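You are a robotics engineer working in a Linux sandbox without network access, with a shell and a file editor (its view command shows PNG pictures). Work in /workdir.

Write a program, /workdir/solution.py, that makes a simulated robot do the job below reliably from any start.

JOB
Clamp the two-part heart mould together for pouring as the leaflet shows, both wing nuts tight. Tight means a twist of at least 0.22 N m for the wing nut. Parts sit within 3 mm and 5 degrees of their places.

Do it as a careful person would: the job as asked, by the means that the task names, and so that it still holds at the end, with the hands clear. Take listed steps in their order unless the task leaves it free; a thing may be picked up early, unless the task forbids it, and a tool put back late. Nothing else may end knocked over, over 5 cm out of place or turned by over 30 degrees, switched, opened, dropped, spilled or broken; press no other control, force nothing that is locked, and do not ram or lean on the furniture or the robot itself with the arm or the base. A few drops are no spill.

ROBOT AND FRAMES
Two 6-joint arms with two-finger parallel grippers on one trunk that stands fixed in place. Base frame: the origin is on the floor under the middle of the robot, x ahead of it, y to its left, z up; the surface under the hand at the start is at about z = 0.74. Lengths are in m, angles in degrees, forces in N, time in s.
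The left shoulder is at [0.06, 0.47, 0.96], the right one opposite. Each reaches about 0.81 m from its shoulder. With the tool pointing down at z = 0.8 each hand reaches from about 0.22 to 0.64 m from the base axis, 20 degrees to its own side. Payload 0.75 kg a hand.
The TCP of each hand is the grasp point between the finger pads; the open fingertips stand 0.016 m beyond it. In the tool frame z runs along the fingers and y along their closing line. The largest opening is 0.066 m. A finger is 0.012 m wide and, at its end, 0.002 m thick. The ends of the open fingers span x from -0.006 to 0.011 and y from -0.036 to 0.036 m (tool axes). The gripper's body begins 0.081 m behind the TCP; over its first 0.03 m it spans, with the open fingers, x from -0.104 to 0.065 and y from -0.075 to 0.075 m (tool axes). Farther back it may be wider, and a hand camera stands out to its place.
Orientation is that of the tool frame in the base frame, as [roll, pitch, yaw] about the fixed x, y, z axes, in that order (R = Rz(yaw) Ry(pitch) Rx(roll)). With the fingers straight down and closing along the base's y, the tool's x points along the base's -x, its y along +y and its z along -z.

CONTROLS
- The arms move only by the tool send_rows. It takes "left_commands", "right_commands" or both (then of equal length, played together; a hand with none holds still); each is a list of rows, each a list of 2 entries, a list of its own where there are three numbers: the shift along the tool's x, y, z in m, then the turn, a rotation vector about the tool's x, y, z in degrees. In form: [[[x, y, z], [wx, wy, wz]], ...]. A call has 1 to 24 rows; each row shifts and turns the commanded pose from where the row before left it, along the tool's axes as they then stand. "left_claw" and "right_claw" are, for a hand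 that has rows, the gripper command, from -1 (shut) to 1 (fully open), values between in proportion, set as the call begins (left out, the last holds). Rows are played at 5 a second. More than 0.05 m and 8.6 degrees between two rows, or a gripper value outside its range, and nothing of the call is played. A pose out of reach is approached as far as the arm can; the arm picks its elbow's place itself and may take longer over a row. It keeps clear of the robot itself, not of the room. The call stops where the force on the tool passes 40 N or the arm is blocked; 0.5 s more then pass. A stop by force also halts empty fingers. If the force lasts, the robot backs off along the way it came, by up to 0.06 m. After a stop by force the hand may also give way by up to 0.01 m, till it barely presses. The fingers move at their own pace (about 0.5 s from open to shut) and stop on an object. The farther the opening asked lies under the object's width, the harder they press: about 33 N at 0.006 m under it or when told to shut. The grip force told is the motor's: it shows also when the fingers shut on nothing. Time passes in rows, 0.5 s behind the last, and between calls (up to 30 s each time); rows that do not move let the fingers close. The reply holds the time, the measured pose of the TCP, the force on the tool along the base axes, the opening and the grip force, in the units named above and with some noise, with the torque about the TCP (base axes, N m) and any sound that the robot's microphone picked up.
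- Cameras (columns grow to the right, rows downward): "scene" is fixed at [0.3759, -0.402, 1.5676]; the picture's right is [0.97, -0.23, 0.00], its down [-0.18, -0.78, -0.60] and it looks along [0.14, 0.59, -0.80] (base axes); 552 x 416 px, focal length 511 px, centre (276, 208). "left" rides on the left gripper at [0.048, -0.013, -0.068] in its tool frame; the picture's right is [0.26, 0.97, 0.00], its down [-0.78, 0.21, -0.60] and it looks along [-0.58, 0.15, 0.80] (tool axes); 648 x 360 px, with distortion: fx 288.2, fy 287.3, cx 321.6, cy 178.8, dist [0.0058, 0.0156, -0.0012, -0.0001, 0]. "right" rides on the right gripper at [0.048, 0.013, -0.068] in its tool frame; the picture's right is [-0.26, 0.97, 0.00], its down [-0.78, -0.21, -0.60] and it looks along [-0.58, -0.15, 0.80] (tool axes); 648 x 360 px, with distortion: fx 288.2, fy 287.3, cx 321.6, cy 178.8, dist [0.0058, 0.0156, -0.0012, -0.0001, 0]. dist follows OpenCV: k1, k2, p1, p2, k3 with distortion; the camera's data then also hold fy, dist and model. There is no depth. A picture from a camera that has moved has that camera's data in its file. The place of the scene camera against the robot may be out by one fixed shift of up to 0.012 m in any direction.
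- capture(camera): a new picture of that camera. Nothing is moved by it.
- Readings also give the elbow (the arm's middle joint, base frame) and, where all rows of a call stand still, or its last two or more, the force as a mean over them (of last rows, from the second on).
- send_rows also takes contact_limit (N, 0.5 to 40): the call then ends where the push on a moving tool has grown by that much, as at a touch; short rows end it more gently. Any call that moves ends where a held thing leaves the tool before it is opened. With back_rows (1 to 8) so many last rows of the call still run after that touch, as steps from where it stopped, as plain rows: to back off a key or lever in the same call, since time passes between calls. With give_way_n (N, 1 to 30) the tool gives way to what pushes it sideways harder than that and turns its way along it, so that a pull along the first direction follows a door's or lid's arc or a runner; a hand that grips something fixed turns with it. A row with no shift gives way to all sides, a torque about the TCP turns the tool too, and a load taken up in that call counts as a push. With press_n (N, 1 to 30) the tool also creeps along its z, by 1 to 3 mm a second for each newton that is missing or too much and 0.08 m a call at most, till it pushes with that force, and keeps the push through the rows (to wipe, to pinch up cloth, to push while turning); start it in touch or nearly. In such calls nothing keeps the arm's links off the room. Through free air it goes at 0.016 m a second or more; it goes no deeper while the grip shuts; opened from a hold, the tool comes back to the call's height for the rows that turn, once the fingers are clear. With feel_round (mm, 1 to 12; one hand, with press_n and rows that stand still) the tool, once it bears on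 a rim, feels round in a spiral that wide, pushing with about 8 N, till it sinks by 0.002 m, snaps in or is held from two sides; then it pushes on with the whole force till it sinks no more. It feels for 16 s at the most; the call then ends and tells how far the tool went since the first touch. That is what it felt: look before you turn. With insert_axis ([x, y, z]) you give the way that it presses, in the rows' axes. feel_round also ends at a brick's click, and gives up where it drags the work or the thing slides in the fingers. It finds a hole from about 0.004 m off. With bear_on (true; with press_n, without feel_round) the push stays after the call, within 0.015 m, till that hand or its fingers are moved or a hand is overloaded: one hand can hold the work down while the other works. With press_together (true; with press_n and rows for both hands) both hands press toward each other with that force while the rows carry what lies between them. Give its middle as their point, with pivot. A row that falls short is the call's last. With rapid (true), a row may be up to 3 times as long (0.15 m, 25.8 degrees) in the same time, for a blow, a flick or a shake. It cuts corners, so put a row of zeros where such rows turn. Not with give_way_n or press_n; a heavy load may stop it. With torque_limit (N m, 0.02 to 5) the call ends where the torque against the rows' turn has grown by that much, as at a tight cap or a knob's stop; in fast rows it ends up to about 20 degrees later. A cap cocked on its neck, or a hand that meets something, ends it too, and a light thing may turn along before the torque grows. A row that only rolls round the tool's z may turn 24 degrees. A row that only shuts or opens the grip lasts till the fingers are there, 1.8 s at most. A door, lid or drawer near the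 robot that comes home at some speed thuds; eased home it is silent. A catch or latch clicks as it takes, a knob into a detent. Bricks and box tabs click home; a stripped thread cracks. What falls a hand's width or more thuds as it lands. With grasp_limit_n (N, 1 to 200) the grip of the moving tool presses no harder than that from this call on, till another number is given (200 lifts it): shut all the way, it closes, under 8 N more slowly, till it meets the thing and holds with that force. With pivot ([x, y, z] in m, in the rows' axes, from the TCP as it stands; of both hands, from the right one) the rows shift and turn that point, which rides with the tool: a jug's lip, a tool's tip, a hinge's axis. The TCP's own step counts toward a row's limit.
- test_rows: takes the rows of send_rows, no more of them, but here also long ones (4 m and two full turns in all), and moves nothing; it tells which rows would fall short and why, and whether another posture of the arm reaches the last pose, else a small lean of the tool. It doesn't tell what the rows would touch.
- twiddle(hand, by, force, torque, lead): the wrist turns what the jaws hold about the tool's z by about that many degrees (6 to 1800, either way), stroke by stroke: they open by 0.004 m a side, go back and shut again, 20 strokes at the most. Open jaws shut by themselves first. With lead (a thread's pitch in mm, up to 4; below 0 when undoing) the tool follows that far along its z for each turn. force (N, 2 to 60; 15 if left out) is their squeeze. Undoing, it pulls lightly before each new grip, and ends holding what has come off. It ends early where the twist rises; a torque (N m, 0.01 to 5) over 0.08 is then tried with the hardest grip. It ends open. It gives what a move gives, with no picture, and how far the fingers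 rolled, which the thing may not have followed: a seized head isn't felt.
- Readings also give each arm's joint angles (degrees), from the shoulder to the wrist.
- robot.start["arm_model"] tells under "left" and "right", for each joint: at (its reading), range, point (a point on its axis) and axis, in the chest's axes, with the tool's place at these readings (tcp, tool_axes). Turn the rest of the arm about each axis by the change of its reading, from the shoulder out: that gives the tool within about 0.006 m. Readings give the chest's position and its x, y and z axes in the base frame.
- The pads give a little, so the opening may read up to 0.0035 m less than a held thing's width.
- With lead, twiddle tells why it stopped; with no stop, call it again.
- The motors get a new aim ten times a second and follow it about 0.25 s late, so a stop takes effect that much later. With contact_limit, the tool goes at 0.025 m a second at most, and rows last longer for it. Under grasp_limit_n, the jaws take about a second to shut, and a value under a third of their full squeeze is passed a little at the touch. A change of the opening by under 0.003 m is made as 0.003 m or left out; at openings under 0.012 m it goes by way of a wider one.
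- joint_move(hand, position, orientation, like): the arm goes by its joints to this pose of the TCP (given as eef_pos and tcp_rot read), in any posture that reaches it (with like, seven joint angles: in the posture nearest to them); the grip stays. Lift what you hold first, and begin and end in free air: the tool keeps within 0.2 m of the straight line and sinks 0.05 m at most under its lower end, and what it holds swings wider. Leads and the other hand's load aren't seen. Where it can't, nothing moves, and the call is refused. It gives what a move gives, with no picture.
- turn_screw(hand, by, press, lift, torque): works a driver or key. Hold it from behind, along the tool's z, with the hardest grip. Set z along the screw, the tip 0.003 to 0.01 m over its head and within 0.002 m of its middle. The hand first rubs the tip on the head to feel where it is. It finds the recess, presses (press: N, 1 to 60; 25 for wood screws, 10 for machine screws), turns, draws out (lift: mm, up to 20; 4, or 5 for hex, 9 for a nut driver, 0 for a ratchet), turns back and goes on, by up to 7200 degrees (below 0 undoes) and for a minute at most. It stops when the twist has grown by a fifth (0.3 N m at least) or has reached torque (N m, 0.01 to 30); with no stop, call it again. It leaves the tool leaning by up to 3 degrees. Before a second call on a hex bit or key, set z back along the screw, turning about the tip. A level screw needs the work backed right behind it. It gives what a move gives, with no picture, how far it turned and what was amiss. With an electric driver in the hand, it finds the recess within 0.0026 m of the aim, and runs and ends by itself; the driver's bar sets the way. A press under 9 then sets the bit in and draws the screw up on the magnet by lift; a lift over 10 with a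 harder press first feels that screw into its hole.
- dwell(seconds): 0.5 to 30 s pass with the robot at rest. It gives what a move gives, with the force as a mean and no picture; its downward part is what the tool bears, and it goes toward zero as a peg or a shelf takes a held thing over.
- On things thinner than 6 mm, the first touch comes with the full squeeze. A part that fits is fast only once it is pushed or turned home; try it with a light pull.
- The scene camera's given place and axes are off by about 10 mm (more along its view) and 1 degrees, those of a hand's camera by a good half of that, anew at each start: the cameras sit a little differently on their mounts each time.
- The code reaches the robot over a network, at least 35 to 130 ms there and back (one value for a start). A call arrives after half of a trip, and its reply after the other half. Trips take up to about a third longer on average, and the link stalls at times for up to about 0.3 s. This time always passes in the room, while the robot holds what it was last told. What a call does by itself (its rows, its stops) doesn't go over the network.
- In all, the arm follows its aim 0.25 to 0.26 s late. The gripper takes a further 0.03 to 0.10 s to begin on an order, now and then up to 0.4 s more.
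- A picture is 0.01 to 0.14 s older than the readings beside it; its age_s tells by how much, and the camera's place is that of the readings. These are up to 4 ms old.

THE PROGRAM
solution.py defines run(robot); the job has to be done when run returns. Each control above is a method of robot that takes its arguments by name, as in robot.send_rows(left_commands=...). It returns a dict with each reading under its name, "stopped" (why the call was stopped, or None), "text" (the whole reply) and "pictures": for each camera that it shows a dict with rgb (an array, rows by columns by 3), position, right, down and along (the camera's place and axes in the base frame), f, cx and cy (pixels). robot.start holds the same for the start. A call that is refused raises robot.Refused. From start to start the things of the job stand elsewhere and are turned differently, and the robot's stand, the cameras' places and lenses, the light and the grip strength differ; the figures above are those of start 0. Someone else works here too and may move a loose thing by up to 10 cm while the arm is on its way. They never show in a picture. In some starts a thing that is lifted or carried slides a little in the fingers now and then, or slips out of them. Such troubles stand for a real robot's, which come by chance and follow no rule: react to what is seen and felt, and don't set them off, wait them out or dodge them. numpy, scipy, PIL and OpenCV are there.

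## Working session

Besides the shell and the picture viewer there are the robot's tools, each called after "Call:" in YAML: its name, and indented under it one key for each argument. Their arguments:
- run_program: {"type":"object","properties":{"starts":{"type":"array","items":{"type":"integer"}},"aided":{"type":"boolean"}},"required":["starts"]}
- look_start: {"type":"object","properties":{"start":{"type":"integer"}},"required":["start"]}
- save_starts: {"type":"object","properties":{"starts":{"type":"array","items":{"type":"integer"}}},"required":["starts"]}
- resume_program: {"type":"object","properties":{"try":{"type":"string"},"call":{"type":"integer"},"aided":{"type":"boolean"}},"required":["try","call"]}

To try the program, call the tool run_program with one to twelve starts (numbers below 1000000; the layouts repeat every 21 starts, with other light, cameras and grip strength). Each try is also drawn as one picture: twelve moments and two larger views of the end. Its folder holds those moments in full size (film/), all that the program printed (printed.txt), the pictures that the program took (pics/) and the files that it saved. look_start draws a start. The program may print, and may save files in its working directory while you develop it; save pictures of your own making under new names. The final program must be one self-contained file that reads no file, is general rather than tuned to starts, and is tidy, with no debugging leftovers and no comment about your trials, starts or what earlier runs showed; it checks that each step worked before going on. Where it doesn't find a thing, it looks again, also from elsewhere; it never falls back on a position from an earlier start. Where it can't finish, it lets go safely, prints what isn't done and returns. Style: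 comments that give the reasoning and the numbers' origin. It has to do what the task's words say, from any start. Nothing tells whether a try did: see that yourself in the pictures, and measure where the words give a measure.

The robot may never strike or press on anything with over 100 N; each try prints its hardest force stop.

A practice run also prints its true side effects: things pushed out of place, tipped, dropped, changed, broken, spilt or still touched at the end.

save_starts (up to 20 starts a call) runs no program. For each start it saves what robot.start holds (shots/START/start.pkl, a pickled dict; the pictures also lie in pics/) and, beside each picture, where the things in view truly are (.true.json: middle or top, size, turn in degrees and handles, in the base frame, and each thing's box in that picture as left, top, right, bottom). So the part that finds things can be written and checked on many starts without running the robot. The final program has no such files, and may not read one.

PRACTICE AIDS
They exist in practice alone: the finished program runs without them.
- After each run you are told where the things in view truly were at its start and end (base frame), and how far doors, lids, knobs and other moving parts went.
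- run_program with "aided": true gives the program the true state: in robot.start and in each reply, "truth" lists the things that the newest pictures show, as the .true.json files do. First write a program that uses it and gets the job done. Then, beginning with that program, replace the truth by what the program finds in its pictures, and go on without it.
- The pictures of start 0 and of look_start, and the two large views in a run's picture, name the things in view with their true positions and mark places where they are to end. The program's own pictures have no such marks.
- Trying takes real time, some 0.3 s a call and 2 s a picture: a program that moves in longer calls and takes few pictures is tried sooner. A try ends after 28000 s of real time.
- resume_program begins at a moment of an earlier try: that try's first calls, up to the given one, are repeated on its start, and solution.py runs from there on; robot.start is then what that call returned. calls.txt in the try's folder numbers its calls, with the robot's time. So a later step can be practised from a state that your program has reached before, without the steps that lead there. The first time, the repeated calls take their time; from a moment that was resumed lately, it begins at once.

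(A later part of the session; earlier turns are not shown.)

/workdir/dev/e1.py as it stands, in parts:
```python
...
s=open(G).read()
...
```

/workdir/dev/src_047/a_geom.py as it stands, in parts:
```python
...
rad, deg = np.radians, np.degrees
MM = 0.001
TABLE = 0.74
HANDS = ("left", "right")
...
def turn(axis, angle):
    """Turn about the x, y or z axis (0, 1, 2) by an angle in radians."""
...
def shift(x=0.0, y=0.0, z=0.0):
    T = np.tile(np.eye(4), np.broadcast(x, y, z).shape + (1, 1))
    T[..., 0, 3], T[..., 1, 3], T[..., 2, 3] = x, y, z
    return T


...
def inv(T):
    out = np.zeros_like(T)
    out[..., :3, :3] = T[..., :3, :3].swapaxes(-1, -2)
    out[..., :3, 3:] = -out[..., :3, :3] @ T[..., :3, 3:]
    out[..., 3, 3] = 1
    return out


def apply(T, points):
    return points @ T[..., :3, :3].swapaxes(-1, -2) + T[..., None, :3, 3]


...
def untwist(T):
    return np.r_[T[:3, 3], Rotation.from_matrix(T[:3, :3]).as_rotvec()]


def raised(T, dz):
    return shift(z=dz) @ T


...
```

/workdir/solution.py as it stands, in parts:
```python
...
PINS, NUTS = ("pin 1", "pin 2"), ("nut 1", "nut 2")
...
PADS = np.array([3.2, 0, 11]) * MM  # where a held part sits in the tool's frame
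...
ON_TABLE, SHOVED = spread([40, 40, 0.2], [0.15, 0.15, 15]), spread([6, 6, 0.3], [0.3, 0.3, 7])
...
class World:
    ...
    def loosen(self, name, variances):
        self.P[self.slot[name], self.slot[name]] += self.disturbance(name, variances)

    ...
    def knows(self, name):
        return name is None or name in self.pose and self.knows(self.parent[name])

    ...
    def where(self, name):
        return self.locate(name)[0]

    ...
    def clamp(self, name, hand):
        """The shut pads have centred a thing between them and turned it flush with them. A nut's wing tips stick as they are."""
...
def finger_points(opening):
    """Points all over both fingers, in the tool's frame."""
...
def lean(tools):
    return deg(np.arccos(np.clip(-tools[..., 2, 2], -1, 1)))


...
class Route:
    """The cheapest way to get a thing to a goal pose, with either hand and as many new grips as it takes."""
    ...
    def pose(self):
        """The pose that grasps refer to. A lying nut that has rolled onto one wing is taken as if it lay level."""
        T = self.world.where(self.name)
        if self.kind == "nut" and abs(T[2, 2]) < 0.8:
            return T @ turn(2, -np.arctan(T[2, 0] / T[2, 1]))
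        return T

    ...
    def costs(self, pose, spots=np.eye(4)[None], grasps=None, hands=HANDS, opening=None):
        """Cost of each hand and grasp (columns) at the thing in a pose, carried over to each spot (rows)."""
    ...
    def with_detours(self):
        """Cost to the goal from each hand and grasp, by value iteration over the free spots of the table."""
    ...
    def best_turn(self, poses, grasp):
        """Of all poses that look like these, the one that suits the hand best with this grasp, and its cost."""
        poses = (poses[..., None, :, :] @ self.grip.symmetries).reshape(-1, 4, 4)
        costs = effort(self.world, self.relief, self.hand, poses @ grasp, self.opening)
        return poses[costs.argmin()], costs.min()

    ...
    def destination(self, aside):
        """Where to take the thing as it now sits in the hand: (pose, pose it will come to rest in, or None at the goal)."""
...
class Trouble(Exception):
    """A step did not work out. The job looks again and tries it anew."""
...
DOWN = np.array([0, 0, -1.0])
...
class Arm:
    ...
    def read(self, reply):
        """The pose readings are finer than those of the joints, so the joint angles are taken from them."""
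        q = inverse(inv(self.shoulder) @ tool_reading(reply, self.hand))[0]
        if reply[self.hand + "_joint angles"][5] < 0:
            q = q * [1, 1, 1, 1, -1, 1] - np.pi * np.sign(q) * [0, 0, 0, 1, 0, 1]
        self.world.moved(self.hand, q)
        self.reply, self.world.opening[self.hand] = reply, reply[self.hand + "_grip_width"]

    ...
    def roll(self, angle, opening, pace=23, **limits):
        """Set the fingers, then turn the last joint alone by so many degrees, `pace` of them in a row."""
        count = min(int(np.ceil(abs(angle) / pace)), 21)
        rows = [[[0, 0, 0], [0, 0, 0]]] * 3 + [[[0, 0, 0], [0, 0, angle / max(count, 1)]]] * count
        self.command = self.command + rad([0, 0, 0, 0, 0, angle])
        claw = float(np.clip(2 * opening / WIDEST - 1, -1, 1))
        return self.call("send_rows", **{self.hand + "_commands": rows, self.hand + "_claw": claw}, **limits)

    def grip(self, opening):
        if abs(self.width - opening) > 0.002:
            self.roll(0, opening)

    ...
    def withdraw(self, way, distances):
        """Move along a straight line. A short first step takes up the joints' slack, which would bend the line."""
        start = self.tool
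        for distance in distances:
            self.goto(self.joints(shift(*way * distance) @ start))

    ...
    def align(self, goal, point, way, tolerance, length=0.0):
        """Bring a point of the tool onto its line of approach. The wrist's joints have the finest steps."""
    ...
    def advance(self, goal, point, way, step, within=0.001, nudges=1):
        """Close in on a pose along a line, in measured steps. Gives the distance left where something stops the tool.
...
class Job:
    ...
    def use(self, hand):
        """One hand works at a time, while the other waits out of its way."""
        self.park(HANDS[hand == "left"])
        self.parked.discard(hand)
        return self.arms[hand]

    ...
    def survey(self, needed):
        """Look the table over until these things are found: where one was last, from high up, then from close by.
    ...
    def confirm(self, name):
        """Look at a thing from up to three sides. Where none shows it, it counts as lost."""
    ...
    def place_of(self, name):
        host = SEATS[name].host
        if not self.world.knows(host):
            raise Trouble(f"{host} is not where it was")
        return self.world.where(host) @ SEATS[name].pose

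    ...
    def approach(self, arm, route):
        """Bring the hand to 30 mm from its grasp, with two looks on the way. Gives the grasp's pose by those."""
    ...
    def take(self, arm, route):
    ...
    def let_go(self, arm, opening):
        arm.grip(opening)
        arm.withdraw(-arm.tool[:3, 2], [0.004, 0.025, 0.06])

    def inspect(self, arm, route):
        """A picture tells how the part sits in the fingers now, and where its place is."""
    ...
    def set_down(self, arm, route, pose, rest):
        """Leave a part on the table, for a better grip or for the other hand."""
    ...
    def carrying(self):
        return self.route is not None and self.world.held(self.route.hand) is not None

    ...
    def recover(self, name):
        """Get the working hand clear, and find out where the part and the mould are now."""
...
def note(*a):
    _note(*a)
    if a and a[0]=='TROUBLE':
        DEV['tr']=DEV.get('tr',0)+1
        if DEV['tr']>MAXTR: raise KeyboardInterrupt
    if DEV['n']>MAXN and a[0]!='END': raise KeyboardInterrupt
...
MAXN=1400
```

```bash
cd /workdir/dev; cat > x_roll.py <<'E'

def take_variant(job, arm, route, v):
    world, name = job.world, route.name
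    world.pose[name] = world.pose[name] @ inv(route.pose()) @ route.best_turn(route.pose(), route.grasp)[0]
    if v == 3: route.opening = 0.047
    goal = job.approach(arm, route)
    level = route.pose(); roll = untwist(inv(level) @ world.where(name))[5]
    goal = level @ shift(z=-3.5 * MM) @ turn(2, 0.5 * roll * (v == 3)) @ route.grasp
    low = apply(goal, finger_points(route.opening))[:, 2].min() - TABLE
    goal = raised(goal, {1: -0.75, 2: 0.8, 3: -0.75, 4: 0.0}[v] * MM - low)
    way = goal[:3, 2]
    arm.advance(goal @ shift(z=-0.016), PADS, way, 0.02, 0.003)
    arm.align(goal, PADS, way, 0.0012)
    arm.advance(goal, PADS, way, 0.006)
    arm.align(goal, PADS, way, 0.0009)
    tips = apply(inv(arm.tool) @ world.where(name), np.array([[19.4, 0, 12.3], [-19.4, 0, 12.3]]) * MM) / MM
    tips = tips[np.argsort(-tips[:, 2])] if v != 3 else tips[[0, 1] if world.where(name)[2, 0] < 0 else [1, 0]]
    corner = (apply(arm.tool, finger_points(0.038))[:, 2].min() - TABLE) / MM
    if v == 4:
        arm.roll(0, 0, grasp_limit_n=6); w0 = arm.width; arm.roll(0, 0, grasp_limit_n=200)
    else:
        arm.grip(0)
    lo, hi = route.grip.width
    note("TRIAL", v, lean(route.grasp).round(), round(deg(roll)), arm.width, 'corner', round(corner, 1), tips[0], tips[1]); note("width", arm.width)
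    route.taken = arm.tool, world.where(name)
    if lo < arm.width < hi:
        world.clamp(name, arm.hand)
    else:
        world.loosen(name, SHOVED); job.let_go(arm, 0.054); note("RESULT", v, "missed"); raise Trouble(f"missed {name}")
    route.width, route.opening = arm.width, 0.054
    try:
        arm.withdraw(-DOWN, [0.004, 0.035]); job.inspect(arm, route)
    except Trouble as t:
        note("RESULT", v, "slipped"); raise
    note("RESULT", v, "ok", arm.width)

def MAIN(job):
    W = job.world; job.survey(["base"]); shaken = False; rng = np.random.default_rng(int(abs(W.where("base")[0, 3]) * 1e6))
    name = min(NUTS, key=lambda n: np.linalg.norm(W.where(n)[:2, 3] - [0.4, -0.25])); k = rng.integers(4)
    while DEV['n'] < MAXN - 45:
        try:
            if shaken: job.recover(name)
            job.survey([name]); W.watched = name; T = W.where(name); shaken = False
            if not job.carrying():
                job.route = route = Route(W, name, job.place_of(name))
                if not route.stops: route.with_detours()
                stop = [s for s in route.stops if abs(s[1][2, 2]) < 0.05]
                if abs(T[2, 2]) < 0.2 and abs(T[2, 0]) > 0.2 and not route.rough and np.isfinite(route.cost) and 50 < lean(route.grasp) < 80:
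                    k += 1; note("route", name, route.hand, round(route.cost, 1)); take_variant(job, job.use(route.hand), route, 1 + k % 4)
                else:
                    spots, put, get, onward = stop[0]
                    total = route.costs(route.pose())[0] + np.tile(route.grip.costs, 2) + (route.costs(put, spots) + onward[:, None]).min(0)
                    G = route.grip.grasps
                    if total.min() < 25: route.hand, route.grasp, route.rough, route.opening, route.cost = HANDS[total.argmin() // len(G)], G[total.argmin() % len(G)], False, 0.054, total.min()
                    note("route", name, route.hand, round(route.cost, 1), route.rough, lean(route.grasp).round())
                    if not np.isfinite(route.cost): name = NUTS[name == NUTS[0]]; continue
                    arm = job.use(route.hand); job.take(arm, route); job.inspect(arm, route)
                route.stops = stop
            route = job.route; pose, rest = route.destination(True); tip = turn(2, rad(rng.choice([-7, 7])) * (abs(pose[2, 2]) < 0.2))
            job.set_down(job.use(route.hand), route, pose @ tip, rest @ tip)
            if W.knows(name) and abs(W.where(name)[2, 0]) < 0.2: job.confirm(name)
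        except Trouble as t:
            note("TROUBLE", t); shaken = True
        except Unfinished as e:
            note("UNFINISHED", e); return
E
./mk.py extra=x_roll.py tr=30 n=480; python -c "
import ast;ast.parse(open('/workdir/solution.py').read());print('ok')"; grep -n "def untwist" -A6 src/a_geom.py
```

```text
ok
62:def untwist(T):
63-    return np.r_[T[:3, 3], Rotation.from_matrix(T[:3, :3]).as_rotvec()]
64-
65-
66-def raised(T, dz):
67-    return shift(z=dz) @ T
68-
```

```bash
cd /workdir/dev; cat x_roll.py; wc -l src/*.py; tail -30 /workdir/solution.py
```

```text
def take_variant(job, arm, route, v):
    world, name = job.world, route.name
    world.pose[name] = world.pose[name] @ inv(route.pose()) @ route.best_turn(route.pose(), route.grasp)[0]
    if v == 3: route.opening = 0.047
    goal = job.approach(arm, route)
    level = route.pose(); roll = untwist(inv(level) @ world.where(name))[5]
    goal = level @ shift(z=-3.5 * MM) @ turn(2, 0.5 * roll * (v == 3)) @ route.grasp
    low = apply(goal, finger_points(route.opening))[:, 2].min() - TABLE
    goal = raised(goal, {1: -0.75, 2: 0.8, 3: -0.75, 4: 0.0}[v] * MM - low)
    way = goal[:3, 2]
    arm.advance(goal @ shift(z=-0.016), PADS, way, 0.02, 0.003)
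    arm.align(goal, PADS, way, 0.0012)
    arm.advance(goal, PADS, way, 0.006)
    arm.align(goal, PADS, way, 0.0009)
    tips = apply(inv(arm.tool) @ world.where(name), np.array([[19.4, 0, 12.3], [-19.4, 0, 12.3]]) * MM) / MM
    tips = tips[np.argsort(-tips[:, 2])] if v != 3 else tips[[0, 1] if world.where(name)[2, 0] < 0 else [1, 0]]
    corner = (apply(arm.tool, finger_points(0.038))[:, 2].min() - TABLE) / MM
    if v == 4:
        arm.roll(0, 0, grasp_limit_n=6); w0 = arm.width; arm.roll(0, 0, grasp_limit_n=200)
    else:
        arm.grip(0)
    lo, hi = route.grip.width
    note("TRIAL", v, lean(route.grasp).round(), round(deg(roll)), arm.width, 'corner', round(corner, 1), tips[0], tips[1]); note("width", arm.width)
    route.taken = arm.tool, world.where(name)
    if lo < arm.width < hi:
        world.clamp(name, arm.hand)
    else:
        world.loosen(name, SHOVED); job.let_go(arm, 0.054); note("RESULT", v, "missed"); raise Trouble(f"missed {name}")
    route.width, route.opening = arm.width, 0.054
    try:
        arm.withdraw(-DOWN, [0.004, 0.035]); job.inspect(arm, route)
    except Trouble as t:
        note("RESULT", v, "slipped"); raise
    note("RESULT", v, "ok", arm.width)

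def MAIN(job):
    W = job.world; job.survey(["base"]); shaken = False; rng = np.random.default_rng(int(abs(W.where("base")[0, 3]) * 1e6))
    name = min(NUTS, key=lambda n: np.linalg.norm(W.where(n)[:2, 3] - [0.4, -0.25])); k = rng.integers(4)
    while DEV['n'] < MAXN - 45:
        try:
            if shaken: job.recover(name)
            job.survey([name]); W.watched = name; T = W.where(name); shaken = False
            if not job.carrying():
                job.route = route = Route(W, name, job.place_of(name))
                if not route.stops: route.with_detours()
                stop = [s for s in route.stops if abs(s[1][2, 2]) < 0.05]
                if abs(T[2, 2]) < 0.2 and abs(T[2, 0]) > 0.2 and not route.rough and np.isfinite(route.cost) and 50 < lean(route.grasp) < 80:
                    k += 1; note("route", name, route.hand, round(route.cost, 1)); take_variant(job, job.use(route.hand), route, 1 + k % 4)
                else:
                    spots, put, get, onward = stop[0]
                    total = route.costs(route.pose())[0] + np.tile(route.grip.costs, 2) + (route.costs(put, spots) + onward[:, None]).min(0)
                    G = route.grip.grasps
                    if total.min() < 25: route.hand, route.grasp, route.rough, route.opening, route.cost = HANDS[total.argmin() // len(G)], G[total.argmin() % len(G)], False, 0.054, total.min()
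                    note("route", name, route.hand, round(route.cost, 1), route.rough, lean(route.grasp).round())
                    if not np.isfinite(route.cost): name = NUTS[name == NUTS[0]]; continue
                    arm = job.use(route.hand); job.take(arm, route); job.inspect(arm, route)
                route.stops = stop
            route = job.route; pose, rest = route.destination(True); tip = turn(2, rad(rng.choice([-7, 7])) * (abs(pose[2, 2]) < 0.2))
            job.set_down(job.use(route.hand), route, pose @ tip, rest @ tip)
            if W.knows(name) and abs(W.where(name)[2, 0]) < 0.2: job.confirm(name)
        except Trouble as t:
            note("TROUBLE", t); shaken = True
        except Unfinished as e:
            note("UNFINISHED", e); return
   129 src/a_geom.py
   116 src/b_models.py
   243 src/c_vision.py
   492 src/d_world.py
   332 src/e_plan.py
   240 src/f_arm.py
   531 src/g_job.py
  2083 total
        try:
            if shaken: job.recover(name)
            job.survey([name]); W.watched = name; T = W.where(name); shaken = False
            if not job.carrying():
                job.route = route = Route(W, name, job.place_of(name))
                if not route.stops: route.with_detours()
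                stop = [s for s in route.stops if abs(s[1][2, 2]) < 0.05]
                if abs(T[2, 2]) < 0.2 and abs(T[2, 0]) > 0.2 and not route.rough and np.isfinite(route.cost) and 50 < lean(route.grasp) < 80:
                    k += 1; note("route", name, route.hand, round(route.cost, 1)); take_variant(job, job.use(route.hand), route, 1 + k % 4)
                else:
                    spots, put, get, onward = stop[0]
                    total = route.costs(route.pose())[0] + np.tile(route.grip.costs, 2) + (route.costs(put, spots) + onward[:, None]).min(0)
                    G = route.grip.grasps
                    if total.min() < 25: route.hand, route.grasp, route.rough, route.opening, route.cost = HANDS[total.argmin() // len(G)], G[total.argmin() % len(G)], False, 0.054, total.min()
                    note("route", name, route.hand, round(route.cost, 1), route.rough, lean(route.grasp).round())
                    if not np.isfinite(route.cost): name = NUTS[name == NUTS[0]]; continue
                    arm = job.use(route.hand); job.take(arm, route); job.inspect(arm, route)
                route.stops = stop
            route = job.route; pose, rest = route.destination(True); tip = turn(2, rad(rng.choice([-7, 7])) * (abs(pose[2, 2]) < 0.2))
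            job.set_down(job.use(route.hand), route, pose @ tip, rest @ tip)
            if W.knows(name) and abs(W.where(name)[2, 0]) < 0.2: job.confirm(name)
        except Trouble as t:
            note("TROUBLE", t); shaken = True
        except Unfinished as e:
            note("UNFINISHED", e); return

STOP_AT=None
RESUME=None
MAXTR=30
MAXN=480
```

```bash
cd /workdir/dev; cat src/g_job.py
```

```text
# ---------------------------------------------------------------- the job

ASTRIDE, CLEAR = 0.022, 0.052  # openings that pass round a nut's hub, and round its wings
IDLE = 43  # degrees that the fingers turn, from astride the wings, until their edges meet them
# The last joint trails its command by 7 degrees for each N m, which measures a twist better than the torque reading.
SNUG, TIGHT = 1.5, 3.0  # about 0.2 and 0.4 N m
# How often a part is lowered onto its seat, the fewest and most wriggles each time, and how high it may then read (mm):
# a seated part reads up to 3 mm high while the arm presses on it. Bar and funnel can stick a little short, too little
# to feel. But long wriggling wedges the funnel in, swings a pin round in the fingers, and lets a half drag the mould along.
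FITTING = dict(pink=(7, 0, 4, 4.1), blue=(7, 0, 5, 4.2), bar=(4, 6, 14, 4.2), funnel=(4, 3, 5, 4.2), pin=(1, 0, 2, 3.3), nut=(4, 0, 14, 3.3))
# The leaflet's order: (what is done, the part, how far it is turned if it's a nut). The first nut waits just
# over the bar and both are made snug before either is tightened, so that the bar stays level.
STEPS = [("lay the pink half in the fence", "pink", {}), ("set the first pin", "pin 1", {}), ("set the second pin", "pin 2", {}),
         ("lay the blue half on", "blue", {}), ("lay the bar on", "bar", {}),
         ("run the first nut down", "nut 1", dict(gap=0.6 * MM)), ("run the second nut down", "nut 2", dict(lag=SNUG)),
         ("tighten the first nut", "nut 1", dict(lag=TIGHT)), ("tighten the second nut", "nut 2", dict(lag=TIGHT)),
         ("set the funnel in", "funnel", {})]
DEAR = 30  # a route that costs more has the arm at the ends of its range
SIDE = dict(left=1, right=-1)
# x, y, z, yaw and pitch of the left hand for pictures of its half of the table. The right hand mirrors them.
SURVEY = [(0.26, 0.27, 1.0, -60, -10), (0.46, 0.26, 1.0, -60, -10), (0.36, 0.14, 1.0, 15, -10)]


class Unfinished(Exception):
    """The job can't be finished."""


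class Job:
    def __init__(self, robot):
        self.world = World({h: shoulder_of(robot.start, h) for h in HANDS}, {h: mount_of(robot.start, h) for h in HANDS})
        self.arms = {hand: Arm(robot, self.world, hand) for hand in HANDS}
        self.parked, self.todo, self.route, self.surveyed = set(), list(STEPS), None, False

    # ------------------------------------------------------------ looking

    def park(self, hand):
        if hand not in self.parked:
            self.arms[hand].travel(pointing_down(0.27, 0.43 * SIDE[hand], 1.02, 0))
            self.parked.add(hand)

    def use(self, hand):
        """One hand works at a time, while the other waits out of its way."""
        self.park(HANDS[hand == "left"])
        self.parked.discard(hand)
        return self.arms[hand]

    def viewpoint(self, place, distance, hands=HANDS, turned=0):
        """A hand and its pose for a picture of a place. `turned` picks another side to look from."""
        world, options = self.world, []
        relief, (yaw, slant) = Relief(world), rad(grid(np.arange(0, 360, 15), np.arange(18, 56, 9))).T
        for hand in hands:
            cameras = shift(*place) @ turn(2, yaw) @ turn(0, np.pi + slant) @ shift(z=-distance)
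            tools = cameras @ inv(world.pose[hand + " camera"])
            cost = strain(world, hand, tools) + (lean(tools) / 40) ** 2 + ((deg(slant) - 25) / 20) ** 2
            cost += 2 * (turned > 0) * np.cos(yaw - 2.1 * turned) + 5 * (world.held(hand) is not None)
            cost[relief.gap_in_passing(tools, WIDEST, np.zeros((0, 3))) < 0.02] = np.inf
            options.append((cost.min(), hand, tools[cost.argmin()]))
        cost, hand, tool = min(options, key=lambda option: option[0])
        return (hand, tool) if np.isfinite(cost) else None

    def look_from(self, hand, tool, survey=False):
        arm = self.use(hand)
        arm.travel(tool)
        if not self.world.held(hand):
            arm.grip(WIDEST)
        return arm.look(survey)

    def survey(self, needed):
        """Look the table over until these things are found: where one was last, from high up, then from close by.

        The first survey finds all parts and takes all the high views, to map what else stands about.
        """
        world = self.world

        def missing():
            return [name for name in (needed if self.surveyed else THINGS[:-1]) if not world.knows(name)]

        if self.surveyed and not missing():
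            return
        views = [self.viewpoint([*T[:2, 3], TABLE + 0.02], 0.26) for name, T in world.last.items() if name not in world.pose]
        views += [(hand, pointing_down(x, y * SIDE[hand], z, yaw * SIDE[hand], pitch))
                  for hand in HANDS[::-1] for x, y, z, yaw, pitch in SURVEY]
        closer = (self.viewpoint([x, y, TABLE], 0.24, turned=turned)
                  for turned in (0, 1) for y in (-0.1, -0.28, 0.08, 0.26, -0.42, 0.42) for x in (0.62, 0.46, 0.3))
        for k, view in enumerate(itertools.chain(views, closer)):
            if k == len(views) + 18:
                world.doubted.clear()
            if not missing() and (self.surveyed or k >= len(views)):
                break
            if view:
                with contextlib.suppress(Refusal):
                    self.look_from(*view, survey=True)
            if k == len(views) - 1:
                world.chart()
        world.chart()
        if missing():
            raise Unfinished("can't find " + ", ".join(missing()))
        self.surveyed = True

    def confirm(self, name):
        """Look at a thing from up to three sides. Where none shows it, it counts as lost."""
        place = apply(self.world.where(name), shape_of(name).middle[None])[0]
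        for turned in range(3):
            view = self.viewpoint(place, 0.15 + shape_of(name).radius, turned=turned)
            if view and name in self.look_from(*view):
                return
            if not self.world.knows(name):
                break
        self.world.doubt(name)
        raise Trouble(f"{name} is not where it was")

    # ------------------------------------------------------------ picking and placing

    def place_of(self, name):
        host = SEATS[name].host
        if not self.world.knows(host):
            raise Trouble(f"{host} is not where it was")
        return self.world.where(host) @ SEATS[name].pose

    def placed(self, name):
        """Within 2.5 mm and 3 degrees of its place, which leaves a margin to the 3 mm and 5 degrees allowed.

        The blue half has less, since at 2.2 mm it makes the pins lean by 5 degrees.
        """
        if not self.world.knows(name) or self.world.parent[name] != SEATS[name].host:
            return False
        off = inv(SEATS[name].pose) @ self.world.pose[name]
        askew = off[2, 2] if kind_of(name) in ROUND + ("nut",) else min(off[2, 2], abs(off[0, 0]))
        if name in NUTS:  # the thread will right a loose nut, and holds one that is lower
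            return off[2, 3] < -0.002 or np.linalg.norm(off[:2, 3]) < 0.002 and off[2, 3] < 0.0025 and askew > np.cos(rad(9))
        near = np.linalg.norm(off[:2, 3]) < (0.0017 if name == "blue" else 0.0025)
        return near and -0.0035 < off[2, 3] < 0.0015 and askew > np.cos(rad(3))

    def approach(self, arm, route):
        """Bring the hand to 30 mm from its grasp, with two looks on the way. Gives the grasp's pose by those."""
        name = route.name
        planned = goal = route.pose() @ route.grasp
        arm.grip(route.opening)
        for back in (0.075, 0.03):
            arm.travel(goal @ shift(z=-back))
            if name not in arm.look():
                self.world.shunned.append((arm.hand, arm.q))
                raise Trouble(f"{name} does not show")
            goal = route.pose() @ route.grasp
            if np.linalg.norm(difference(goal, planned) * [1, 1, 1, 0.08, 0.08, 0.08]) > 0.018:
                raise Trouble(f"{name} has moved")
        return goal

    def drag(self, arm, route):
        goal = self.approach(arm, route)
        arm.advance(raised(goal, 0.007), PADS, DOWN, 0.012, 0.003)
        arm.align(goal, PADS, DOWN, 0.0015)
        arm.advance(raised(goal, -0.005), PADS, DOWN, 0.004, nudges=0)
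        start = raised(goal, arm.miss(goal, PADS)[2] - 0.003)  # the soft joints turn these 3 mm into some 3 N
        for share in np.linspace(0.2, 1, 5):
            arm.goto(arm.joints(shift(*route.pull * share) @ start))
            note("  drag", arm.miss(shift(*route.pull * share) @ goal, PADS)[:3] / MM, arm.reply[arm.hand + "_contact_force"])  #D
        arm.withdraw(-DOWN, [0.008, 0.04])
        self.world.put(route.name, None, route.end, 4 * SHOVED)
        arm.grip(WIDEST)
        arm.look()
        self.confirm(route.name)

    def take(self, arm, route):
        world, name = self.world, route.name
        world.pose[name] = world.pose[name] @ inv(route.pose()) @ route.best_turn(route.pose(), route.grasp)[0]
        goal = self.approach(arm, route)
        if name in NUTS:  # a wing that has rolled down onto the table is only caught by fingertips that touch the table too
            goal = raised(goal, -0.005 * abs(world.where(name)[2, 0]))
        way, small = goal[:3, 2], route.kind in ("pin", "nut", "funnel")
        arm.advance(goal @ shift(z=-0.016), PADS, way, 0.02, 0.003)
        arm.align(goal, PADS, way, 0.0012 if small else 0.002)
        arm.advance(goal, PADS, way, 0.006)
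        arm.align(goal, PADS, way, 0.0009 if small else 0.002)
        arm.grip(0)
        low, high = route.grip.width
        note("width", arm.width)  #D
        route.taken = arm.tool, world.where(name)
        if low < arm.width < high:
            world.clamp(name, arm.hand)
        elif route.rough and 0.008 < arm.width < WIDEST - 0.001:
            world.attach(name, arm.hand)
            world.loosen(name, ASKEW)
        else:
            world.loosen(name, SHOVED)
            world.shunned.append((arm.hand, arm.q))
            self.let_go(arm, route.opening)
            raise Trouble(f"missed {name}")
        route.width = arm.width
        arm.withdraw(-DOWN, [0.003, 0.016, 0.04] if route.kind == "pin" else [0.004, 0.035])

    def let_go(self, arm, opening):
        arm.grip(opening)
        arm.withdraw(-arm.tool[:3, 2], [0.004, 0.025, 0.06])

    def inspect(self, arm, route):
        """A picture tells how the part sits in the fingers now, and where its place is."""
        shifted = abs(arm.width - route.width) > 0.0025
        if shifted:
            route.width, route.rough = arm.width, True
            self.world.loosen(route.name, 4 * ASKEW)
        arm.look()
        if shifted:
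            raise Trouble(f"{route.name} has shifted in the fingers")

    def set_down(self, arm, route, pose, rest):
        """Leave a part on the table, for a better grip or for the other hand."""
        world, name = self.world, route.name
        arm.travel(raised(pose @ inv(world.pose[name]), 0.035))
        self.inspect(arm, route)
        goal, point = pose @ inv(world.pose[name]), world.pose[name][:3, 3]
        arm.advance(raised(goal, 0.008), point, DOWN, 0.015, 0.003)
        arm.advance(goal, point, DOWN, 0.004, 0.001 if name in NUTS else 0.0005, nudges=name not in NUTS)  # a push would flip a nut out
        world.put(name, None, shift(*np.r_[arm.miss(goal, point)[:2], 0]) @ rest, SHOVED / 4)
        self.let_go(arm, route.opening)
        if name not in arm.look() and world.knows(name):  # it has come to rest in another way
            world.forget(name)

    def target(self, name, turned, aside=(0, 0)):
        """The tool's pose that seats a held part, turned in a way that fits, and the part's place in the tool's frame."""
        held = self.world.pose[name]
        return shift(*aside) @ self.place_of(name) @ turned @ inv(held), held[:3, 3]

    def lower(self, arm, route, turned, aside):
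        """One try at a seat. Gives how high over it the two ends of the part have stayed."""
        world, name, seat = self.world, route.name, SEATS[route.name]
        goal, point = self.target(name, turned, aside)
        arm.advance(raised(goal, seat.entry + 0.009), point, DOWN, 0.02, 0.003)
        self.inspect(arm, route)
        goal, point = self.target(name, turned, aside)
        arm.advance(raised(goal, seat.entry + (0.004 if seat.length else 0.003)), point, DOWN, 0.004, 0.0015)
        arm.align(goal, point, DOWN, 0.0007, seat.length)
        left = arm.settle(goal, point, seat.length, min(0.65 * seat.entry, 0.0033), *FITTING[route.kind][1:3])
        if name in NUTS and abs(arm.width - route.width) > 0.0025:  # its stud has twisted it round, and holds it now
            return np.zeros(2)
        if seat.length:
            world.loosen("base", DRAGGED)
        # A long part that lands on one end turns in the fingers, so the tool's height alone may deceive.
        self.inspect(arm, route)
        ends = apply(inv(self.place_of(name)) @ world.where(name), np.outer([-1, 1], [seat.length, 0, 0]))[:, 2]
        note("left", round(left / MM, 1), "proud", round(ends.max() / MM, 1), round(ends.min() / MM, 1))  #D
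        return ends

    def centre(self, arm, route, turned):
        """Ease the blue half or the funnel up and centre it, before it is let go.

        The pins lean by 6 degrees rather than centre that half, and the funnel takes it along.
        The funnel is lifted less, as its shoulder would come to rest on the bar from 3 mm on.
        """
        length, (lift, near) = SEATS[route.name].length, dict(blue=(2, 0.8), funnel=(0.7, 1.2))[route.name]
        height = arm.miss(*self.target(route.name, turned))[2] + lift * MM
        for _ in range(4):
            goal, point = self.target(route.name, turned)
            note("  centre", arm.miss(goal, point) / [MM, MM, MM, *rad([1, 1, 1])])  #D
            if np.linalg.norm(across(DOWN, length) @ arm.miss(goal, point)) < near * MM:
                break
            arm.steer(raised(goal, height), point)
            arm.align(goal, point, DOWN, 0.0005, length)
            self.inspect(arm, route)

    def insert(self, arm, route, pose):
        world, name, seat = self.world, route.name, SEATS[route.name]
        turned, (attempts, *_, highest) = inv(route.goals[0]) @ pose, FITTING[route.kind]
        # The funnel has to pass the bar's hole and then the blue half's, which may lie 2 mm apart.
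        aside = middle = (world.where("blue") - world.where("bar"))[:2, 3] / 3 if name == "funnel" else np.zeros(2)
        over = max(seat.entry, STUD_TOP * MM + TABLE - pose[2, 3] if seat.length else 0)
        arm.travel(raised(self.target(name, turned, aside)[0], over + 0.025))
        self.inspect(arm, route)
        for attempt in range(attempts):
            ends = self.lower(arm, route, turned, aside)
            if ends.max() < highest * MM:
                break
            arm.withdraw(-DOWN, [0.003, seat.entry + 0.016 - arm.miss(*self.target(name, turned))[2]])
            if name not in NUTS:  # a large part hides its place, so it is tried all round, on a widening spiral
                aside = middle + turn(2, 2.4 * attempt + route.tries)[:2, 0] * (1.2 + 0.2 * attempt if seat.length else 1) * MM
            if name == "pink" and np.ptp(ends) > 0.003:  # its high end has landed on the fence
                aside = aside + 0.0015 * np.sign(ends[0] - ends[1]) * world.where(name)[:2, 0]
        else:
            if name in PINS:
                world.loosen(name, SWUNG / 4)
            route.tries += seat.length > 0  # a slab is set down, to have a look at its place
            raise Trouble(f"{name} does not go in")
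        if name in ("blue", "funnel"):
            self.centre(arm, route, turned)
        # Counting a nut's turns tells its height better than pictures do, so they aren't let change it.
        unsure = spread([seat.play, seat.play, dict(bar=1.5, funnel=2, nut=0).get(route.kind, 0.2)], [0.4, 0.4, 12 if name in NUTS else 0.5])
        world.put(name, seat.host, seat.pose @ turned if name in NUTS else seat.pose, unsure)
        self.let_go(arm, route.opening)
        if name not in arm.look() or route.kind in ROUND or not self.placed(name):  # a round part's height only shows from a second side
            self.confirm(name)
        note("placed?", name, self.placed(name), untwist(inv(seat.pose) @ world.pose[name]) / [MM, MM, MM, *rad([1, 1, 1])])  #D

    def plan(self, name):
        """A route for a part. Where no grasp gets at it, a neighbour is put aside, or else the part is dragged."""
        world = self.world
        route, outline = Route(world, name, self.place_of(name)), apply(world.where(name), bulk(kind_of(name)))
        for other in SEATS if np.isinf(route.cost) else ():
            if other != name and world.knows(other) and world.parent[other] is None:
                apart = np.linalg.norm((apply(world.where(other), bulk(kind_of(other)))[:, None] - outline)[..., :2], axis=2).min()
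                if apart < 0.022 and (aside := Route(world, other, world.where(other))).cost < DEAR:
                    return aside
        # A rough grasp swings a slab round, which could take its far end under the platform.
        cramped = route.rough and route.kind in HOOKS and outline[:, 0].min() < PLATFORM + 0.02
        if cramped or route.cost > DEAR and (route.kind in HOOKS or world.parent[name] is None):
            route.plan_drag()
        return route

    def pick(self, name):
        self.route = route = self.plan(name)
        name = self.world.watched = route.name
        note("route", name, route.hand, round(route.cost, 1), route.rough, (route.grasp[:3, 3] / MM).round(), lean(route.grasp).round())  #D
        if not np.isfinite(route.cost):
            self.world.doubt(name)
            raise Trouble(f"{name} is out of reach")
        arm = self.use(route.hand)
        if name not in PINS + NUTS and route.direct:
            # A large part in the hand hides its place, so the empty hand looks at it first, from the posture it will have there.
            arm.travel(raised(route.best_turn(route.goals, route.grasp)[0] @ route.grasp, 0.085))
            arm.look()
        if route.pull is None:
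            self.take(arm, route)
            self.inspect(arm, route)
        else:
            self.drag(arm, route)

    def carrying(self):
        return self.route is not None and self.world.held(self.route.hand) is not None

    def put(self, aside=False):
        """Take the part in the hand to its seat, or a step on the way there. After two failures it gets a new grip."""
        route, arm = self.route, self.use(self.route.hand)
        self.world.watched = route.name
        if route.tries and self.world.knows(SEATS[route.name].host):
            route.lead_to(self.place_of(route.name))
        route.tries += 1
        pose, rest = route.destination(aside or route.tries > 2)
        note("destination", pose[:3, 3].round(3), rest is None)  #D
        if rest is None:
            self.insert(arm, route, pose)
        else:
            self.set_down(arm, route, pose, rest)

    # ------------------------------------------------------------ turning the nuts

    def station(self, name):
        """The hand that turns a nut, and its pose on the base for a seated nut, with the last joint at zero.

        That joint's axis runs through the middle of the wings, and the fingertips stay 7 mm over
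        the bar, or more where the hand has to lean for the reach.
        """
        world, options = self.world, []
        side, slant = rad(grid(np.arange(0, 360, 15), np.arange(0, 21, 2))).T
        tools = self.place_of(name) @ shift(z=10 * MM) @ turn(2, side) @ turn(1, np.pi - slant) @ shift(z=-(6 + 12 * np.sin(slant)) * MM)
        for hand in HANDS:
            unrolled = tools @ turn(2, -world.joints_for(hand, tools)[0][:, 5])
            cost = strain(world, hand, unrolled) + (deg(slant) / 8) ** 2 + 0.5 * (hand in self.parked)
            options.append((cost.min(), hand, inv(world.where("base")) @ unrolled[cost.argmin()]))
        cost, hand, station = min(options, key=lambda option: option[0])
        note("station", name, hand, round(cost, 1), lean(station).round())  #D
        if not np.isfinite(cost):
            raise Unfinished(f"{name} can't be reached on its stud")
        return hand, station

    def screw(self, name, gap=-np.inf, lag=SNUG):
        """Run a nut down until it is `gap` over the bar or resists with that `lag` of the last joint.

        The fingers don't grip it, as the hand can't keep to its axis: astride the hub, they push
        the wings round with their edges, half a turn at a stroke.
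        """
        world, (hand, station) = self.world, self.station(name)
        arm, mould = self.use(hand), world.where("base")[:2, 3]

        def astride(least=-165):
            """The nut's height over the bar, and the last joint's angle and the hand's pose astride its wings."""
            height, wings = world.pose[name][2, 3] - BAR_TOP, (inv(station) @ world.pose[name])[:2, 0]
            start = (deg(np.arctan2(wings[1], wings[0])) - least) % 180 + least
            return height, start, world.where("base") @ raised(station, 0.7 * height) @ turn(2, rad(start))

        def look():
            shown = name in arm.look()
            if not self.placed(name) or np.linalg.norm(world.where("base")[:2, 3] - mould) > 0.012:
                raise Trouble(f"{name} has moved")
            return shown

        arm.grip(CLEAR)
        arm.travel(astride()[2] @ shift(z=-0.04))
        if not look():
            raise Trouble(f"{name} does not show")
        goal = astride()[2]
        arm.advance(goal, np.zeros(3), goal[:3, 2], 0.012, 0.002)
        # While the hand rolls, the other joints creep to the middle of their friction bands. The trim learns where that is.
        trim, rolled, unseen = rad([0, 0.12, 0.1, 0, 0, 0]), False, 0
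        for _ in range(40):
            q = arm.joints(astride()[2])
            if not rolled:
                arm.goto(q)
            command = q + arm.band(q)[0] + trim
            arm.aim(command)
            trim[:5] = np.clip(trim + 0.3 * rolled * (q - arm.q), -rad(0.6), rad(0.6))[:5]
            unseen = 0 if look() else unseen + 1
            height, start, goal = astride(deg(arm.q[5]) - 90)
            miss = arm.miss(goal, np.zeros(3))
            astray = max(np.linalg.norm(miss[:3]) / 0.003, np.linalg.norm(miss[3:]) / rad(20))
            note("stroke", round(start), "gap", round(height / MM, 2), miss[:3] / MM, round(astray, 1), unseen)  #D
            if unseen > 3 or astray > 2 and not rolled:
                raise Trouble(f"the fingers aren't astride {name}")
            if astray > 1 and rolled:
                rolled = False
                continue
            way = min((height - gap) / PITCH * 360, 180, 165 - IDLE - start)
            if way < 40:
                break
            resists, rolled = self.stroke(arm, command, start + IDLE, start + IDLE + way, lag, height < 0.0015), True
            turned = max(deg(arm.q[5]) - start - IDLE, 0)
            world.pose[name] = raised(world.pose[name], -min(PITCH * turned / 360, height + 0.3 * MM)) @ turn(2, -rad(turned))
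            world.loosen(name, SPUN / 16)
            if not np.allclose(arm.command[:5], command[:5]) or resists:  # a stop has cleared the command
                arm.aim(np.r_[command[:5], arm.q[5] - rad(10)])
            if resists and height < 0.003:
                world.loosen("base", 4 * DRAGGED)
                break
            if resists:
                raise Trouble(f"{name} binds on its way down")
            arm.grip(CLEAR)
        else:
            raise Trouble(f"{name} does not go down")
        self.let_go(arm, CLEAR)

    def stroke(self, arm, command, touch, end, lag, slowly):
        """One push of the wings, between two angles of the last joint. Gives whether they came to resist with that lag."""
        # A stop acts 0.25 s late and the twist grows by 0.014 N m a degree, so a nut near its seat is turned slowly.
        ends = [touch - 15, *np.arange(touch + 85, end, 100), end] if slowly else [end]
        for k, angle in enumerate(ends):
            ran = arm.roll(angle - deg(arm.command[5]), ASTRIDE, 5 if k else 23, torque_limit=0.2)
            note("  rolled", ran, deg(arm.q[5]).round(1), deg(arm.command[5] - arm.q[5]).round(1), arm.width, arm.reply[arm.hand + "_ft_torque"])  #D
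            if not ran:
                break
        if ran or "left the tool" in arm.reply["stopped"]:  # that stop comes from a wing sliding off a finger
            return False
        angle, trails = deg(arm.q[5]), [0]
        for _ in range(50):
            if angle > 164 or np.less(trails, 1.1).sum() > 4:
                break
            if arm.aim(np.r_[command[:5], rad(angle + 5)]):
                angle += 5
                trails.append(angle - deg(arm.q[5]))
                note("  step", round(angle), round(trails[-1], 1), arm.width, arm.reply[arm.hand + "_ft_torque"])  #D
            # The nut sticks and slips, so the last two steps count together.
            if np.mean(trails[-2:]) > lag or trails[-1] > 1.5 * lag:
                return True
        return False

    # ------------------------------------------------------------ the steps

    def due(self, name):
        """The part to work on for a step: an earlier one that has come out, if nothing covers it yet."""
        top = max([seat.layer for other, seat in SEATS.items() if self.world.parent.get(other) == seat.host], default=0)
        return next(other for other, seat in SEATS.items() if other == name or seat.layer >= top and not self.placed(other))

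    def recover(self, name):
        """Get the working hand clear, and find out where the part and the mould are now."""
        for hand in set(HANDS) - self.parked:
            arm = self.arms[hand]
            if self.world.held(hand):
                arm.withdraw(-DOWN, [0.004, 0.03])
            else:  # the fingers may still pinch what has slipped out of them
                self.let_go(arm, max(arm.width, 0.024))
        if self.world.on_stud(name):  # the count of its turns may be out
            self.world.loosen(name, spread([0, 0, 1.5], 0))
        for thing in (name, self.world.stack()[-1]):
            if self.world.knows(thing) and not self.carrying():
                self.confirm(thing)

    def step(self, name, **turning):
        """Fit a part, and turn it if it's a nut. After any trouble, look again and go on from what shows."""
        part, shaken = name, False
        for _ in range(18):
            try:
                if shaken:
                    self.recover(part)
                self.survey(["base"])
                part = self.world.watched = self.due(name)
                self.survey([SEATS[part].host, part])
                if self.placed(part) and not self.carrying():
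                    return turning and self.screw(name, **turning)
                if not self.carrying():
                    self.pick(part)
                if self.carrying():
                    self.put(aside=self.route.name != part)
                shaken = False
            except Trouble as trouble:
                note("TROUBLE", trouble)  #D
                shaken = True
        raise Unfinished(f"{name} can't be fitted")

    def assemble(self):
        while self.todo:
            label, name, turning = self.todo[0]
            checkpoint(self, label)  #D
            self.step(name, **turning)
            del self.todo[0]

    def leave(self):
        """Set down what a hand still holds, and take both hands clear of the work."""
        for attempt in range(6):
            try:
                if self.carrying() and attempt < 3:
                    self.put(aside=True)
                elif self.carrying():  # no free spot is within reach, so it goes straight down onto what is there
                    arm, name = self.arms[self.route.hand], self.route.name
                    arm.advance(raised(arm.tool, TABLE - arm.tool[2, 3]), PADS, DOWN, 0.004, nudges=0)
                    self.world.forget(name)
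                    self.let_go(arm, WIDEST)
                for hand in HANDS:
                    self.park(hand)
                return
            except Trouble as trouble:
                print(f"While clearing the hands: {trouble}.")


def run(robot):
    job = Job(robot)
    try:
        job.assemble()
        print("The mould is clamped, both nuts are tight and the funnel is in.")
    except Unfinished as reason:
        print(f"Stopped: {reason}. Not done: {', '.join(label for label, *_ in job.todo)}.")
    finally:
        job.leave()
```

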